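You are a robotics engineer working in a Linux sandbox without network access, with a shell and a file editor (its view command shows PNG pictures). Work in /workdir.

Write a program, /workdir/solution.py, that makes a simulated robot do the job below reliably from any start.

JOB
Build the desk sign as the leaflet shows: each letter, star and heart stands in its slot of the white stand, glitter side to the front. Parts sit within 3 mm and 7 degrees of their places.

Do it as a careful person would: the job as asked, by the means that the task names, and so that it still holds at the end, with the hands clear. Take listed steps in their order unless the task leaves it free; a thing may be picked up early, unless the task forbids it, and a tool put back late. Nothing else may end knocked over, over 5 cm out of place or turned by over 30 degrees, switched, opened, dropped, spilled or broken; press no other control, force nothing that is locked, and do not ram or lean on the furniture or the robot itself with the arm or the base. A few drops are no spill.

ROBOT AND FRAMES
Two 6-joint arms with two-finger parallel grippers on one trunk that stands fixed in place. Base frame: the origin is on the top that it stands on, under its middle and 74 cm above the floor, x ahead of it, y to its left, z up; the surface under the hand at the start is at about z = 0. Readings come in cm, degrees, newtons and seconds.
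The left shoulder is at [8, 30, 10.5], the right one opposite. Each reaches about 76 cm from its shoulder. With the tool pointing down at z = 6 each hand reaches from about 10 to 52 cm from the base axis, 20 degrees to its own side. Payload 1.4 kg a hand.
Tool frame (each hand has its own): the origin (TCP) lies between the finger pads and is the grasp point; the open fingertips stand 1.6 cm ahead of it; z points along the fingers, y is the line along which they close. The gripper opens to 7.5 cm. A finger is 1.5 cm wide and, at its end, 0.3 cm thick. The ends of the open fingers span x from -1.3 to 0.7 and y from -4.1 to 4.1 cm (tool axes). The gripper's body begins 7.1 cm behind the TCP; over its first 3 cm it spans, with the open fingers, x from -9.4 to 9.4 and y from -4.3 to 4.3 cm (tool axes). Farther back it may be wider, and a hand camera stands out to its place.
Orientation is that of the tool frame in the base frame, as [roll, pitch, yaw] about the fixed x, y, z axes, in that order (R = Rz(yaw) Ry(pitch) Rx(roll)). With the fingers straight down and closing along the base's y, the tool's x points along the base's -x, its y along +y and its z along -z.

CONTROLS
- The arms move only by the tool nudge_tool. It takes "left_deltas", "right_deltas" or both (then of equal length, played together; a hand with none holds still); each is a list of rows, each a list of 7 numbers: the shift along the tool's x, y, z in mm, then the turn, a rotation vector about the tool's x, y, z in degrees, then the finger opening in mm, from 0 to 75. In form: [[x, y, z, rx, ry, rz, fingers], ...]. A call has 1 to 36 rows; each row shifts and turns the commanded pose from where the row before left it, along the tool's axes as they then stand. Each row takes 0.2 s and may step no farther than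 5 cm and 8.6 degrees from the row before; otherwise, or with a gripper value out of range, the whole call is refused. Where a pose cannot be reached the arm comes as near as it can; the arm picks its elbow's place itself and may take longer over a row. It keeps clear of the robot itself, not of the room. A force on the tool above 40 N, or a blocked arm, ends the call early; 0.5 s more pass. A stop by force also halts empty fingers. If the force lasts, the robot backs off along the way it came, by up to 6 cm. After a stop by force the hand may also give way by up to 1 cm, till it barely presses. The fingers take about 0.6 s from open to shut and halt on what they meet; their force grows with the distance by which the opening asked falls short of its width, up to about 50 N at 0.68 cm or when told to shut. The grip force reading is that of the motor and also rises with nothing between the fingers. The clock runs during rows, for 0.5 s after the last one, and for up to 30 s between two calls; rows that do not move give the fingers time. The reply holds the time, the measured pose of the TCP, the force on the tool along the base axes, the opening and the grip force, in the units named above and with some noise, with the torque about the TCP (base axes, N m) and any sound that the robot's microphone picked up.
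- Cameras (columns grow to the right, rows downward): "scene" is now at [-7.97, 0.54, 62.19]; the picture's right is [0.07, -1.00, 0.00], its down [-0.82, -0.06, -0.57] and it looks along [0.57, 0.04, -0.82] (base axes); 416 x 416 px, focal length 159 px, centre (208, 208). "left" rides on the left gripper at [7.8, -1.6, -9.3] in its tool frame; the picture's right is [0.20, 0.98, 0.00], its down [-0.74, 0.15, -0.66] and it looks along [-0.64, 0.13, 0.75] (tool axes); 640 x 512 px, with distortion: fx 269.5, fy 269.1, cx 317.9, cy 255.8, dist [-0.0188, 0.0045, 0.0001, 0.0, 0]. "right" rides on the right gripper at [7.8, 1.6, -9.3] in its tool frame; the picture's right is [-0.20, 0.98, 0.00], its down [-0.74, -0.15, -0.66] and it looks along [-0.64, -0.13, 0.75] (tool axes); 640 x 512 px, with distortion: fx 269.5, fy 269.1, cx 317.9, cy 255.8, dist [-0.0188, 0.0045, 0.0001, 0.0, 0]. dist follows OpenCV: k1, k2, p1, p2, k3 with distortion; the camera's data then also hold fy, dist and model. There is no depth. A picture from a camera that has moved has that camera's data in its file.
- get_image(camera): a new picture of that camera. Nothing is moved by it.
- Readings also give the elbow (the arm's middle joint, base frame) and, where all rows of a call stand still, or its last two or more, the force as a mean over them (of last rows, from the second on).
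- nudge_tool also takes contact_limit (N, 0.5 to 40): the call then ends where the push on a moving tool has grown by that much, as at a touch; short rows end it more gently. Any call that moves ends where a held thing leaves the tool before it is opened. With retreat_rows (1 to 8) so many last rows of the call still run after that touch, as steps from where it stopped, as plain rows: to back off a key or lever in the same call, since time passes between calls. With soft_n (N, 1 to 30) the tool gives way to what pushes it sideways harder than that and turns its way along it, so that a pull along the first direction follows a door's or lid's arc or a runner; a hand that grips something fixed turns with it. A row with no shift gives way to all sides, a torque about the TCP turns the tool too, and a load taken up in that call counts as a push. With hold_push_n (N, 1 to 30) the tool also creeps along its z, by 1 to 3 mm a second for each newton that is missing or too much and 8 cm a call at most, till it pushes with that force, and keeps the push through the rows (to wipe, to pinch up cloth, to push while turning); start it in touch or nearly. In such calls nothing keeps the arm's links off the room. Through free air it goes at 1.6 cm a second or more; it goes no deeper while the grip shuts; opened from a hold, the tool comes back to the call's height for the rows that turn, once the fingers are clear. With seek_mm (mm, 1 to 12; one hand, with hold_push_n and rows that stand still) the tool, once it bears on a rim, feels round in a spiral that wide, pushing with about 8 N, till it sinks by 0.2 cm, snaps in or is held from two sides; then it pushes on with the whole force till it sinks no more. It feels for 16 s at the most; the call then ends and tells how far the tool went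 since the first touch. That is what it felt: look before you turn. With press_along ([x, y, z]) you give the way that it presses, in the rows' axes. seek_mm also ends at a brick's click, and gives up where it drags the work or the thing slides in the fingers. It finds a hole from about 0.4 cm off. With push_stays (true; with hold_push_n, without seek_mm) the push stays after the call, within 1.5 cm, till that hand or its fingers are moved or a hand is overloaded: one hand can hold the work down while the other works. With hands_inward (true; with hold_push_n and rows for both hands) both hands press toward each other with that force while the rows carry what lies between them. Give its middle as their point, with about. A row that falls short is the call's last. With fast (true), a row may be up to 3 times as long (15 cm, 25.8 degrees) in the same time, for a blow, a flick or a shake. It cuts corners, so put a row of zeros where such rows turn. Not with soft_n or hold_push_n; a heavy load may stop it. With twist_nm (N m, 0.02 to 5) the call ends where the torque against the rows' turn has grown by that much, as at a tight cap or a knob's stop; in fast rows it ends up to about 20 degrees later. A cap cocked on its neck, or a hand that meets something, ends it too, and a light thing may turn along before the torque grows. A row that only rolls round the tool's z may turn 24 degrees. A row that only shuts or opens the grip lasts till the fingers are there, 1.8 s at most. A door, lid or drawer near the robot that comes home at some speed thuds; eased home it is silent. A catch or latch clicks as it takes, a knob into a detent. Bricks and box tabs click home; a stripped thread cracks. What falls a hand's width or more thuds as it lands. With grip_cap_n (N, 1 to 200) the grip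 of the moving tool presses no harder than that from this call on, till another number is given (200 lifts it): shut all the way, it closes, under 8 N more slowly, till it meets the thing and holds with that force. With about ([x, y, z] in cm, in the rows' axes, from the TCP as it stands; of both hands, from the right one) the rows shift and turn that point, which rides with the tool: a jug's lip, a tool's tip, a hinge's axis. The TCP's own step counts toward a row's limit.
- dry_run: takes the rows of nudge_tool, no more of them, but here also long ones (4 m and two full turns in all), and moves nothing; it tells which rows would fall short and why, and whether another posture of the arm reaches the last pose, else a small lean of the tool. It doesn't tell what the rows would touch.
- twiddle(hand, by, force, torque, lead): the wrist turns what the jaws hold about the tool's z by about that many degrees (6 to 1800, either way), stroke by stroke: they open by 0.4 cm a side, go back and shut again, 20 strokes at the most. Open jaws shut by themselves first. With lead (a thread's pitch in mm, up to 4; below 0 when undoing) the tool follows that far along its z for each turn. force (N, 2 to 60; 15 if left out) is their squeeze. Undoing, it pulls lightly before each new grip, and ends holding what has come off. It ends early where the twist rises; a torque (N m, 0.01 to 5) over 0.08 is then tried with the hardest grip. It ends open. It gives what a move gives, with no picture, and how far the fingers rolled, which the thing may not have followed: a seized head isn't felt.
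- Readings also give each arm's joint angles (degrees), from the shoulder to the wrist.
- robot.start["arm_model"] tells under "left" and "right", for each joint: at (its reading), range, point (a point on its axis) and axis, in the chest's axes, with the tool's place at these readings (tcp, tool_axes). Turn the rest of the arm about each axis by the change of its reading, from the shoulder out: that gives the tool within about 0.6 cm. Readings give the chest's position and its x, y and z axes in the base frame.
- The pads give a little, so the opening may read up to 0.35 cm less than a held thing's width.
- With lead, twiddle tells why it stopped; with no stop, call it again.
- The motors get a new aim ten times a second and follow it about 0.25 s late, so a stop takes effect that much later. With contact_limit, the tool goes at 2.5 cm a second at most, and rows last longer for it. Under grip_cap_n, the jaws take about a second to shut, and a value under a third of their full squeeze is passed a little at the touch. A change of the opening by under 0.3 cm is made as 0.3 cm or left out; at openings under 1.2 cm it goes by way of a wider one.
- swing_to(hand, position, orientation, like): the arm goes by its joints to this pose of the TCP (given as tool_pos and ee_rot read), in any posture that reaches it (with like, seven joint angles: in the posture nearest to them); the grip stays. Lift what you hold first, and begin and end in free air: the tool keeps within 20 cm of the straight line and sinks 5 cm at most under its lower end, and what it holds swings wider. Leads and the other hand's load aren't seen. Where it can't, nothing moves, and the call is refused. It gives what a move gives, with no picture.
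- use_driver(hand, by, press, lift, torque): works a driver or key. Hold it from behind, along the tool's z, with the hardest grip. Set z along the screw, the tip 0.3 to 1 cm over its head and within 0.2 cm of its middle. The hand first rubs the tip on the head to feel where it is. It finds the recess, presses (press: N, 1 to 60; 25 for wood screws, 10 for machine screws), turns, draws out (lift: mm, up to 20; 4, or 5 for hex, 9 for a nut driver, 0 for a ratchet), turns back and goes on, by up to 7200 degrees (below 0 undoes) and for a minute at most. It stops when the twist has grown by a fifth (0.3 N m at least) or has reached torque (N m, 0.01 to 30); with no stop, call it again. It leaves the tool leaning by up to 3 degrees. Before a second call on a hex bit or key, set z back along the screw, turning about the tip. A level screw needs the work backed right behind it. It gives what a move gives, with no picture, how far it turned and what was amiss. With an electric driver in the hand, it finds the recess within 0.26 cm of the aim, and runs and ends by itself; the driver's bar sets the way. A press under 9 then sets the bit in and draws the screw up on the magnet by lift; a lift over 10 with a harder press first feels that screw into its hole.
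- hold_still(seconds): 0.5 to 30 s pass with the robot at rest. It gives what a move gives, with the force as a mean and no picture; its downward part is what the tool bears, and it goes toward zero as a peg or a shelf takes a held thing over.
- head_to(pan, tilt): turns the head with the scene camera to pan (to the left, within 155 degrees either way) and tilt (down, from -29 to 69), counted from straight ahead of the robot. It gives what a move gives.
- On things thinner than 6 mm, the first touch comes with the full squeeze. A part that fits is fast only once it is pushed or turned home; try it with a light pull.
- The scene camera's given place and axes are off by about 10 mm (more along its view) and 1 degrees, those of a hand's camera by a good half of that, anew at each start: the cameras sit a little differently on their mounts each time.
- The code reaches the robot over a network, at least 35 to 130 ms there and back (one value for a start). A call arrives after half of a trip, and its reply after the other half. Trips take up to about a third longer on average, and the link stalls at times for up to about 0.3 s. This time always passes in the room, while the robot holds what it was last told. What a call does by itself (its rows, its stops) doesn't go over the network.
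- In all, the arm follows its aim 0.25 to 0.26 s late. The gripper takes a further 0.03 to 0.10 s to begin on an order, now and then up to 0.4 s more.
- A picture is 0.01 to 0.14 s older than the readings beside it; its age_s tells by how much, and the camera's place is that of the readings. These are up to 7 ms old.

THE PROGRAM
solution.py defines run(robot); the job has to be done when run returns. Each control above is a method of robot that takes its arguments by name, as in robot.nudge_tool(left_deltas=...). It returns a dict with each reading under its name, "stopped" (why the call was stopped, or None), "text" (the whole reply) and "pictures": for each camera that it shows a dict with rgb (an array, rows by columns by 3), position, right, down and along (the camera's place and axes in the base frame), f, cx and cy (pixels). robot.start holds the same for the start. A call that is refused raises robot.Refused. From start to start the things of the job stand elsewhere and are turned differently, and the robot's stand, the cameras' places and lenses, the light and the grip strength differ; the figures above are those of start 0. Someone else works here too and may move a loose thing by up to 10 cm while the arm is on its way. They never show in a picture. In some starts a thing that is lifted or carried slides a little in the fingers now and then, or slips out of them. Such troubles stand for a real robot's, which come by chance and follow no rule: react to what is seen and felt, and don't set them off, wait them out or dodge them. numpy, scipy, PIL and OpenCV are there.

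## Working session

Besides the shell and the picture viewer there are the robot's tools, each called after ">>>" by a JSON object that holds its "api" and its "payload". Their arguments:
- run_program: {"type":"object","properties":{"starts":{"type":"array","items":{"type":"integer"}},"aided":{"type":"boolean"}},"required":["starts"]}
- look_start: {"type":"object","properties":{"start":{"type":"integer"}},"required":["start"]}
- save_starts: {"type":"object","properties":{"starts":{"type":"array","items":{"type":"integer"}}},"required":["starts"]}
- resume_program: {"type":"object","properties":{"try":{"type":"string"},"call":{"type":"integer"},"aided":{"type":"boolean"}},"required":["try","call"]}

Start 0 reads:
clock: 0.0
left_tool_pos: [39.4, 29.54, 12.37]
left_ee_rot: [-179.6, -1.0, -179.9]
left_wrist_force: [-0.2, -0.1, 0.7]
left_ft_torque: [0.02, -0.03, 0.01]
left_width: 7.51
left_finger_force: 0.0
left_joint angles: [0.5, 24.7, 0.0, 74.9, 81.4, 89.6, 0.6]
left_elbow: [19.0, 29.91, 34.5]
right_tool_pos: [39.82, -29.56, 12.42]
right_ee_rot: [179.7, -0.7, 179.9]
right_wrist_force: [-0.4, 0.1, 0.9]
right_ft_torque: [0.05, 0.0, 0.0]
right_width: 7.51
right_finger_force: 0.0
right_joint angles: [0.5, 25.5, 0.0, 73.6, 81.6, 89.7, 0.6]
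right_elbow: [19.3, -29.91, 34.28]
chest position: [0.01, -0.0, 10.52]
chest axes: [[1.0, 0.0, 0.0], [0.0, 1.0, 0.0], [0.0, 0.0, 1.0]]
head pan, tilt: [3.9, 55.2]
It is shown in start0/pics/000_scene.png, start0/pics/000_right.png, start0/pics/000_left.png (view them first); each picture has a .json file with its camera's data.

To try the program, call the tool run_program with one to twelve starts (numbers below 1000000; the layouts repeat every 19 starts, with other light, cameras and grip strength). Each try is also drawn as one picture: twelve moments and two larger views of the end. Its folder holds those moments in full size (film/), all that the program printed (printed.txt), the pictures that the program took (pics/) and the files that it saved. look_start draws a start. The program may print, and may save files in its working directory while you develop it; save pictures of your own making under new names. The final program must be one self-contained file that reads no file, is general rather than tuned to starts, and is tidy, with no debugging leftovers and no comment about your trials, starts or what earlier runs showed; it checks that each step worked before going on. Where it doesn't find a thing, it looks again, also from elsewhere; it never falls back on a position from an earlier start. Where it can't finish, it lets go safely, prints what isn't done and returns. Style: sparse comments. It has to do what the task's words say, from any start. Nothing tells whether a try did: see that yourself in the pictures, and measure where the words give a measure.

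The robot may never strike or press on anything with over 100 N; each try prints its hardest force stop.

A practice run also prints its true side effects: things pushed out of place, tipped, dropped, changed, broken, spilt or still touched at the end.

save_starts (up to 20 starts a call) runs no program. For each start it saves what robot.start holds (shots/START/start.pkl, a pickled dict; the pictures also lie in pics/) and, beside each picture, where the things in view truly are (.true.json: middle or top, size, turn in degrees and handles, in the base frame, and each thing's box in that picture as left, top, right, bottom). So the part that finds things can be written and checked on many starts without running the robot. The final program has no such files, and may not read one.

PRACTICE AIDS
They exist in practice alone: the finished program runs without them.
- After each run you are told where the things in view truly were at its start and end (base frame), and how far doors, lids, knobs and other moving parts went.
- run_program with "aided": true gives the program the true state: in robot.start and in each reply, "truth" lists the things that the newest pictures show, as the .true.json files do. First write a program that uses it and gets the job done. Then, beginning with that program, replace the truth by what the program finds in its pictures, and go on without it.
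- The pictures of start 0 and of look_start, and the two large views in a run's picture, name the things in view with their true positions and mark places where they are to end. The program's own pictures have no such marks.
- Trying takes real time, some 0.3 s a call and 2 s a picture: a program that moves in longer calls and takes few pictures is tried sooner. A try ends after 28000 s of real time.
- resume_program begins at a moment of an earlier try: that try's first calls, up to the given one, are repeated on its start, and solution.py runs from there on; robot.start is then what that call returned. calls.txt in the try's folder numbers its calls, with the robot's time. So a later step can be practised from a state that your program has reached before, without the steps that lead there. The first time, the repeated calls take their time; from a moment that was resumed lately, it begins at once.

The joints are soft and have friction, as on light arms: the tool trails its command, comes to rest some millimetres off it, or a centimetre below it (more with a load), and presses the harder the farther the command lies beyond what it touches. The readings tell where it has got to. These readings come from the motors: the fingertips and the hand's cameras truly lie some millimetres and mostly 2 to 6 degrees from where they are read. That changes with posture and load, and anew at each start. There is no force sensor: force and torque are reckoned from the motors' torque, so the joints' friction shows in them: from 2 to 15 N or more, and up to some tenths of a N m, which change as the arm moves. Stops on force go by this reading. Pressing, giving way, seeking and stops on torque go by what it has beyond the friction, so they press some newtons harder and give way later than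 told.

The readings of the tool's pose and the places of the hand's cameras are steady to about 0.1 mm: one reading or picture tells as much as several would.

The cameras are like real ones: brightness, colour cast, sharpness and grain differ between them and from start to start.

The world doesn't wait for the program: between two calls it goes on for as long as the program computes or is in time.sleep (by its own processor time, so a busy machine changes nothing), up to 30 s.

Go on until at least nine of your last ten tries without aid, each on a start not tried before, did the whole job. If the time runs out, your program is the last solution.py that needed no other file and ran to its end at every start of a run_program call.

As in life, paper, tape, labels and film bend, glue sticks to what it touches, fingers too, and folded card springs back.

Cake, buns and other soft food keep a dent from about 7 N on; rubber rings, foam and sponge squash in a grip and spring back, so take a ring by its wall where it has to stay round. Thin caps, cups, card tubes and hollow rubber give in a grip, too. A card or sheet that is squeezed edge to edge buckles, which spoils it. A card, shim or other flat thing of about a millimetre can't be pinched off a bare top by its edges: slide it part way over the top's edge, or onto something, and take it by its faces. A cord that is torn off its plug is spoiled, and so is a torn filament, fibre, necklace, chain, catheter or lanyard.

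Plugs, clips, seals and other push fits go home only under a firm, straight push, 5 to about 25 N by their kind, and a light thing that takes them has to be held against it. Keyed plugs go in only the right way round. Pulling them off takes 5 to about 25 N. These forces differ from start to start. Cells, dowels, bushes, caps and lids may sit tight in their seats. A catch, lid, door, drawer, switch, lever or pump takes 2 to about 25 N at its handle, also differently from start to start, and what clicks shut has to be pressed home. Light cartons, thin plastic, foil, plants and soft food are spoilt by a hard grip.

```bash
cd /workdir; ls -laR . | head -50; cat start0/pics/*.json; nproc; free -g; python3 -V
```

```text
.:
total 16
drwxr-xr-x  4 agent agent 4096 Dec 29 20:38 .
drwxr-xr-x 22 root  root  4096 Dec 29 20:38 ..
drwxr-xr-x  2 agent agent 4096 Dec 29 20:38 pics
drwxr-xr-x  3 agent agent 4096 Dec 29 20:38 start0

./pics:
total 8
drwxr-xr-x 2 agent agent 4096 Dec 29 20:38 .
drwxr-xr-x 4 agent agent 4096 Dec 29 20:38 ..

./start0:
total 12
drwxr-xr-x 3 agent agent 4096 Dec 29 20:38 .
drwxr-xr-x 4 agent agent 4096 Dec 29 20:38 ..
drwxr-xr-x 2 agent agent 4096 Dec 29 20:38 pics

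./start0/pics:
total 1168
drwxr-xr-x 2 agent agent   4096 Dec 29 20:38 .
drwxr-xr-x 3 agent agent   4096 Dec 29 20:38 ..
-rw-r--r-- 1 agent agent    270 Jan  1  1970 000_left.json
-rw-r--r-- 1 agent agent 474184 Jan  1  1970 000_left.png
-rw-r--r-- 1 agent agent    269 Jan  1  1970 000_right.json
-rw-r--r-- 1 agent agent 429361 Jan  1  1970 000_right.png
-rw-r--r-- 1 agent agent    194 Jan  1  1970 000_scene.json
-rw-r--r-- 1 agent agent 268406 Jan  1  1970 000_scene.png
{"position": [31.89, 27.97, 21.87], "right": [-0.2051, 0.9787, -0.0037], "down": [0.7492, 0.1594, 0.6428], "along": [0.6298, 0.1291, -0.7659], "f": 269.5, "cx": 317.9, "cy": 255.8, "fy": 269.1, "dist": [-0.0188, 0.0045, 0.0001, 0.0, 0], "model": "radial", "age_s": 0.05}{"position": [32.18, -28.1, 21.79], "right": [0.2036, 0.979, 0.003], "down": [0.7463, -0.1573, 0.6468], "along": [0.6337, -0.1294, -0.7627], "f": 269.5, "cx": 317.9, "cy": 255.8, "fy": 269.1, "dist": [-0.0188, 0.0045, 0.0001, 0.0, 0], "model": "radial", "age_s": 0.047}{"position": [-7.97, 0.54, 62.19], "right": [0.0673, -0.9977, 0.0], "down": [-0.8194, -0.0552, -0.5706], "along": [0.5693, 0.0384, -0.8212], "f": 158.7, "cx": 208.0, "cy": 208.0, "age_s": 0.022}2
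               total        used        free      shared  buff/cache   available
Mem:               3           0           3           0           0           3
Swap:              0           0           0
Python 3.13.15
```

View /workdir/start0/pics/000_scene.png

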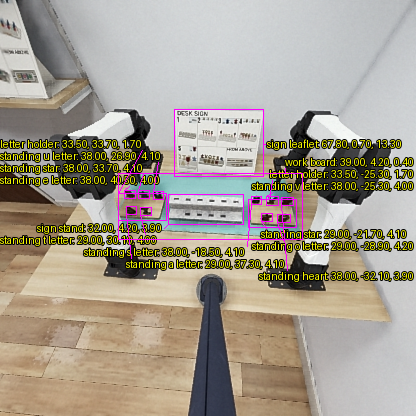

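View /workdir/start0/pics/000_right.png

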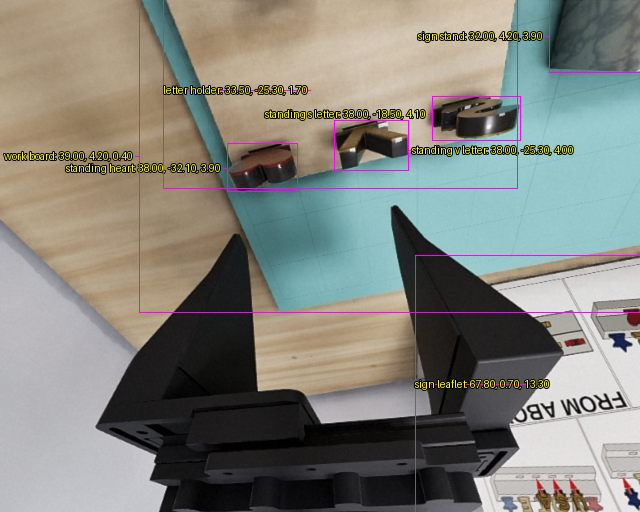

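View /workdir/start0/pics/000_left.png

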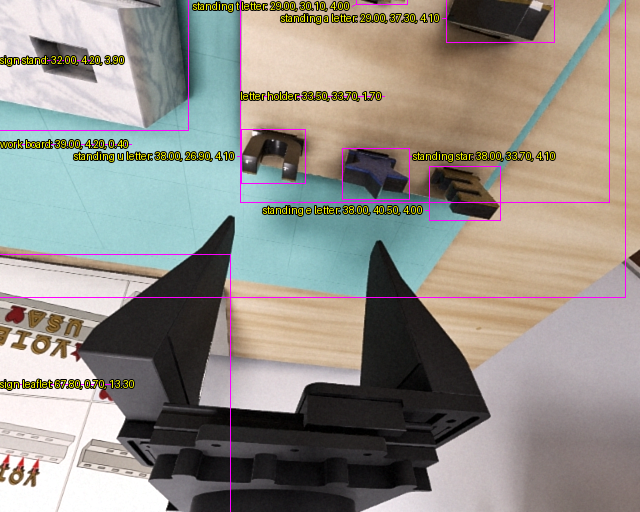

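>>> {"api": "save_starts", "payload": {"starts": [0,1,2,3,4,5,6,7,8,9,10,11,12,13,14,15,16,17,18,19]}}

```text
shots/0: start.pkl, pics/000_scene.true.json, pics/000_right.true.json, pics/000_left.true.json
shots/1: start.pkl, pics/000_scene.true.json, pics/000_right.true.json, pics/000_left.true.json
shots/2: start.pkl, pics/000_scene.true.json, pics/000_right.true.json, pics/000_left.true.json
shots/3: start.pkl, pics/000_scene.true.json, pics/000_right.true.json, pics/000_left.true.json
shots/4: start.pkl, pics/000_scene.true.json, pics/000_right.true.json, pics/000_left.true.json
shots/5: start.pkl, pics/000_scene.true.json, pics/000_right.true.json, pics/000_left.true.json
shots/6: start.pkl, pics/000_scene.true.json, pics/000_right.true.json, pics/000_left.true.json
shots/7: start.pkl, pics/000_scene.true.json, pics/000_right.true.json, pics/000_left.true.json
shots/8: start.pkl, pics/000_scene.true.json, pics/000_right.true.json, pics/000_left.true.json
shots/9: start.pkl, pics/000_scene.true.json, pics/000_right.true.json, pics/000_left.true.json
shots/10: start.pkl, pics/000_scene.true.json, pics/000_right.true.json, pics/000_left.true.json
shots/11: start.pkl, pics/000_scene.true.json, pics/000_right.true.json, pics/000_left.true.json
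shots/12: start.pkl, pics/000_scene.true.json, pics/000_right.true.json, pics/000_left.true.json
shots/13: start.pkl, pics/000_scene.true.json, pics/000_right.true.json, pics/000_left.true.json
shots/14: start.pkl, pics/000_scene.true.json, pics/000_right.true.json, pics/000_left.true.json
shots/15: start.pkl, pics/000_scene.true.json, pics/000_right.true.json, pics/000_left.true.json
shots/16: start.pkl, pics/000_scene.true.json, pics/000_right.true.json, pics/000_left.true.json
shots/17: start.pkl, pics/000_scene.true.json, pics/000_right.true.json, pics/000_left.true.json
shots/18: start.pkl, pics/000_scene.true.json, pics/000_right.true.json, pics/000_left.true.json
shots/19: start.pkl, pics/000_scene.true.json, pics/000_right.true.json, pics/000_left.true.json
```

>>> {"api": "look_start", "payload": {"start": 1}}

```text
clock: 0.0
left_tool_pos: [21.4, 51.58, 12.15]
left_ee_rot: [179.7, -0.1, 180.0]
left_wrist_force: [0.8, -0.2, -0.9]
left_ft_torque: [0.01, -0.02, 0.0]
left_width: 7.5
left_finger_force: 0.0
left_joint angles: [-47.3, 4.3, 0.0, 100.9, 74.6, 90.2, -47.3]
left_elbow: [8.71, 32.9, 36.81]
right_tool_pos: [39.57, -29.6, 12.5]
right_ee_rot: [179.6, -1.1, -179.8]
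right_wrist_force: [1.0, 1.2, -0.6]
right_ft_torque: [-0.04, 0.01, 0.0]
right_width: 7.5
right_finger_force: 0.0
right_joint angles: [0.4, 25.3, 0.0, 73.7, 82.0, 89.6, 0.3]
right_elbow: [19.28, -29.9, 34.41]
chest position: [-0.01, -0.01, 10.51]
chest axes: [[1.0, 0.0, 0.0], [0.0, 1.0, 0.0], [0.0, 0.0, 1.0]]
head pan, tilt: [13.0, 61.4]
pictures: runs/002_start1/pics/000_scene.png, runs/002_start1/pics/000_right.png, runs/002_start1/pics/000_left.png
```

```bash
cd /workdir; ls -R shots/0 runs; cat shots/0/pics/000_scene.true.json; echo; python3 -c "
import pickle
s=pickle.load(open('shots/0/start.pkl','rb'))
for k,v in s.items():
    if k=='pictures':
        for c,p in v.items(): print(c,{a:(b if a!='rgb' else b.shape) for a,b in p.items()})
    else: print(k,':',v)
"; pip list 2>/dev/null
```

```text
runs:
002_start1

runs/002_start1:
pics

runs/002_start1/pics:
000_left.json
000_left.png
000_right.json
000_right.png
000_scene.json
000_scene.png

shots/0:
pics
start.pkl

shots/0/pics:
000_left.json
000_left.png
000_left.true.json
000_right.json
000_right.png
000_right.true.json
000_scene.json
000_scene.png
000_scene.true.json
{"time_s": 0.0, "things": [{"name": "sign stand", "centre": [32.0, 4.2, 3.9], "size": [32.0, 9.8, 6.2], "yaw": -90.0, "tilt": 0, "foot_top_z": [0.8, 7.0], "box": [168, 194, 243, 224]}, {"name": "standing star", "centre": [29.0, -21.7, 4.1], "size": [4.3, 1.2, 5.7], "yaw": -90.0, "tilt": 0, "foot_top_z": [1.3, 7.0], "box": [261, 213, 272, 221]}, {"name": "standing v letter", "centre": [38.0, -25.3, 4.0], "size": [3.9, 1.2, 5.5], "yaw": -90.0, "tilt": 0, "foot_top_z": [1.3, 6.8], "box": [266, 196, 278, 205]}, {"name": "standing o letter", "centre": [29.0, -28.9, 4.2], "size": [4.3, 1.2, 5.8], "yaw": -90.0, "tilt": 0, "foot_top_z": [1.3, 7.1], "box":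 [277, 214, 290, 222]}, {"name": "standing t letter", "centre": [29.0, 30.1, 4.0], "size": [3.6, 1.2, 5.5], "yaw": 90.0, "tilt": 0, "foot_top_z": [1.3, 6.8], "box": [140, 207, 151, 215]}, {"name": "standing e letter", "centre": [38.0, 40.5, 4.0], "size": [3.6, 1.2, 5.5], "yaw": -90.0, "tilt": 0, "foot_top_z": [1.3, 6.8], "box": [124, 190, 135, 198]}, {"name": "standing star", "centre": [38.0, 33.7, 4.1], "size": [4.3, 1.2, 5.7], "yaw": -90.0, "tilt": 0, "foot_top_z": [1.3, 7.0], "box": [138, 190, 149, 198]}, {"name": "standing u letter", "centre": [38.0, 26.9, 4.1], "size": [3.6, 1.2, 5.5], "yaw": 90.0, "tilt": 0, "foot_top_z": [1.3, 6.8], "box": [153, 191, 163, 199]}, {"name": "standing s letter", "centre": [38.0, -18.5, 4.1], "size": [3.6, 1.2, 5.6], "yaw": 90.0, "tilt": 0, "foot_top_z": [1.3, 6.9], "box": [251, 196, 261, 204]}, {"name": "standing a letter", "centre": [29.0, 37.3, 4.1], "size": [4.5, 1.2, 5.5], "yaw": -90.0, "tilt": 0, "foot_top_z": [1.3, 6.8], "box": [126, 206, 136, 214]}, {"name": "standing heart", "centre": [38.0, -32.1, 3.9], "size": [4.2, 1.2, 5.3], "yaw": -90.0, "tilt": 0, "foot_top_z": [1.3, 6.6], "box": [281, 197, 293, 205]}, {"name": "letter holder", "centre": [33.5, 33.7, 1.7], "size": [19.0, 13.0, 1.7], "yaw": -90.0, "tilt": 0, "foot_top_z": [0.8, 2.5], "box": [118, 193, 166, 220]}, {"name": "letter holder", "centre": [33.5, -25.3, 1.7], "size": [19.0, 13.0, 1.7], "yaw": -90.0, "tilt": 0, "foot_top_z": [0.8, 2.5], "box": [248, 199, 296, 227]}, {"name": "work board", "centre": [39.0, 4.2, 0.4], "size": [82.0, 34.0, 0.8], "yaw": -90.0, "tilt": 0, "foot_top_z": [0.0, 0.8], "box": [118, 173, 302, 239]}, {"name": "sign leaflet", "centre": [67.8, 0.7, 13.3], "size": [42.0, 19.3, 26.5], "yaw": -90.0, "tilt": 0, "foot_top_z": [0.0, 26.5], "box": [174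, 109, 263, 176]}]}
stopped : None
text : clock: 0.0
left_tool_pos: [39.4, 29.54, 12.37]
left_ee_rot: [-179.6, -1.0, -179.9]
left_wrist_force: [-0.2, -0.1, 0.7]
left_ft_torque: [0.02, -0.03, 0.01]
left_width: 7.51
left_finger_force: 0.0
left_joint angles: [0.5, 24.7, 0.0, 74.9, 81.4, 89.6, 0.6]
left_elbow: [19.0, 29.91, 34.5]
right_tool_pos: [39.82, -29.56, 12.42]
right_ee_rot: [179.7, -0.7, 179.9]
right_wrist_force: [-0.4, 0.1, 0.9]
right_ft_torque: [0.05, 0.0, 0.0]
right_width: 7.51
right_finger_force: 0.0
right_joint angles: [0.5, 25.5, 0.0, 73.6, 81.6, 89.7, 0.6]
right_elbow: [19.3, -29.91, 34.28]
chest position: [0.01, -0.0, 10.52]
chest axes: [[1.0, 0.0, 0.0], [0.0, 1.0, 0.0], [0.0, 0.0, 1.0]]
head pan, tilt: [3.9, 55.2]
clock : 0.0
left_tool_pos : [39.4, 29.54, 12.37]
left_ee_rot : [-179.6, -1.0, -179.9]
left_wrist_force : [-0.2, -0.1, 0.7]
left_ft_torque : [0.02, -0.03, 0.01]
left_width : 7.51
left_finger_force : 0.0
left_joint angles : [0.5, 24.7, 0.0, 74.9, 81.4, 89.6, 0.6]
left_elbow : [19.0, 29.91, 34.5]
right_tool_pos : [39.82, -29.56, 12.42]
right_ee_rot : [179.7, -0.7, 179.9]
right_wrist_force : [-0.4, 0.1, 0.9]
right_ft_torque : [0.05, 0.0, 0.0]
right_width : 7.51
right_finger_force : 0.0
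right_joint angles : [0.5, 25.5, 0.0, 73.6, 81.6, 89.7, 0.6]
right_elbow : [19.3, -29.91, 34.28]
chest position : [0.01, -0.0, 10.52]
chest axes : [[1.0, 0.0, 0.0], [0.0, 1.0, 0.0], [0.0, 0.0, 1.0]]
head pan, tilt : [3.9, 55.2]
scene {'position': array([-7.97,  0.54, 62.19]), 'right': array([ 0.0673, -0.9977,  0.    ]), 'down': array([-0.8194, -0.0552, -0.5706]), 'along': array([ 0.5693,  0.0384, -0.8212]), 'f': 158.7, 'cx': 208.0, 'cy': 208.0, 'age_s': 0.022, 'rgb': (416, 416, 3)}
right {'position': array([ 32.18, -28.1 ,  21.79]), 'right': array([0.2036, 0.979 , 0.003 ]), 'down': array([ 0.7463, -0.1573,  0.6468]), 'along': array([ 0.6337, -0.1294, -0.7627]), 'f': 269.5, 'cx': 317.9, 'cy': 255.8, 'fy': 269.1, 'dist': array([-0.0188,  0.0045,  0.0001,  0.    ,  0.    ]), 'model': 'radial', 'age_s': 0.047, 'rgb': (512, 640, 3)}
left {'position': array([31.89, 27.97, 21.87]), 'right': array([-0.2051,  0.9787, -0.0037]), 'down': array([0.7492, 0.1594, 0.6428]), 'along': array([ 0.6298,  0.1291, -0.7659]), 'f': 269.5, 'cx': 317.9, 'cy': 255.8, 'fy': 269.1, 'dist': array([-0.0188,  0.0045,  0.0001,  0.    ,  0.    ]), 'model': 'radial', 'age_s': 0.05, 'rgb': (512, 640, 3)}
arm_model : {'left': {'at': [0.5, 24.72, 0.0, 74.88, 81.35, 89.57, 0.61], 'range': [[-148.0, 173.0], [-88.0, 118.0], [0.0, 0.0], [2.0, 175.0], [-88.0, 88.0], [2.0, 178.0], [-118.0, 118.0]], 'point': [[6.0, 30.0, -4.09], [8.0, 29.98, 0.0], [8.0, 29.98, 0.0], [19.04, 29.88, 23.98], [44.2, 29.67, 25.81], [48.02, 29.64, 18.35], [44.01, 29.64, 14.89]], 'axis': [[0.0, 0.0, -1.0], [0.0086, 1.0, 0.0], [0.0, 0.0, 0.0], [0.0086, 1.0, 0.0], [0.0086, 1.0, 0.0], [0.9998, -0.0086, -0.0167], [0.0167, 0.0074, 0.9998]], 'slides': [False, False, False, False, False, False, False], 'tcp': [39.4, 29.54, 1.86], 'tool_axes': [[-0.9999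, -0.002, 0.0167], [-0.0021, 1.0, -0.0073], [-0.0167, -0.0074, -0.9998]]}, 'right': {'at': [0.5, 25.46, 0.0, 73.59, 81.61, 89.66, 0.58], 'range': [[-148.0, 173.0], [-88.0, 118.0], [0.0, 0.0], [2.0, 175.0], [-88.0, 88.0], [2.0, 178.0], [-118.0, 118.0]], 'point': [[6.0, -30.0, -4.09], [8.0, -29.98, 0.0], [8.0, -29.98, 0.0], [19.35, -29.88, 23.84], [44.48, -29.66, 25.91], [48.35, -29.63, 18.47], [44.36, -29.64, 14.98]], 'axis': [[0.0, 0.0, 1.0], [-0.0088, 1.0, 0.0], [0.0, 0.0, 0.0], [-0.0088, 1.0, 0.0], [-0.0088, 1.0, 0.0], [-0.9999, -0.0088, 0.0115], [-0.0116, 0.0058, -0.9999]], 'slides': [False, False, False, False, False, False, False], 'tcp': [39.81, -29.56, 1.93], 'tool_axes': [[-0.9999, 0.0013, 0.0116], [0.0013, 1.0, 0.0058], [-0.0116, 0.0058, -0.9999]]}}
```

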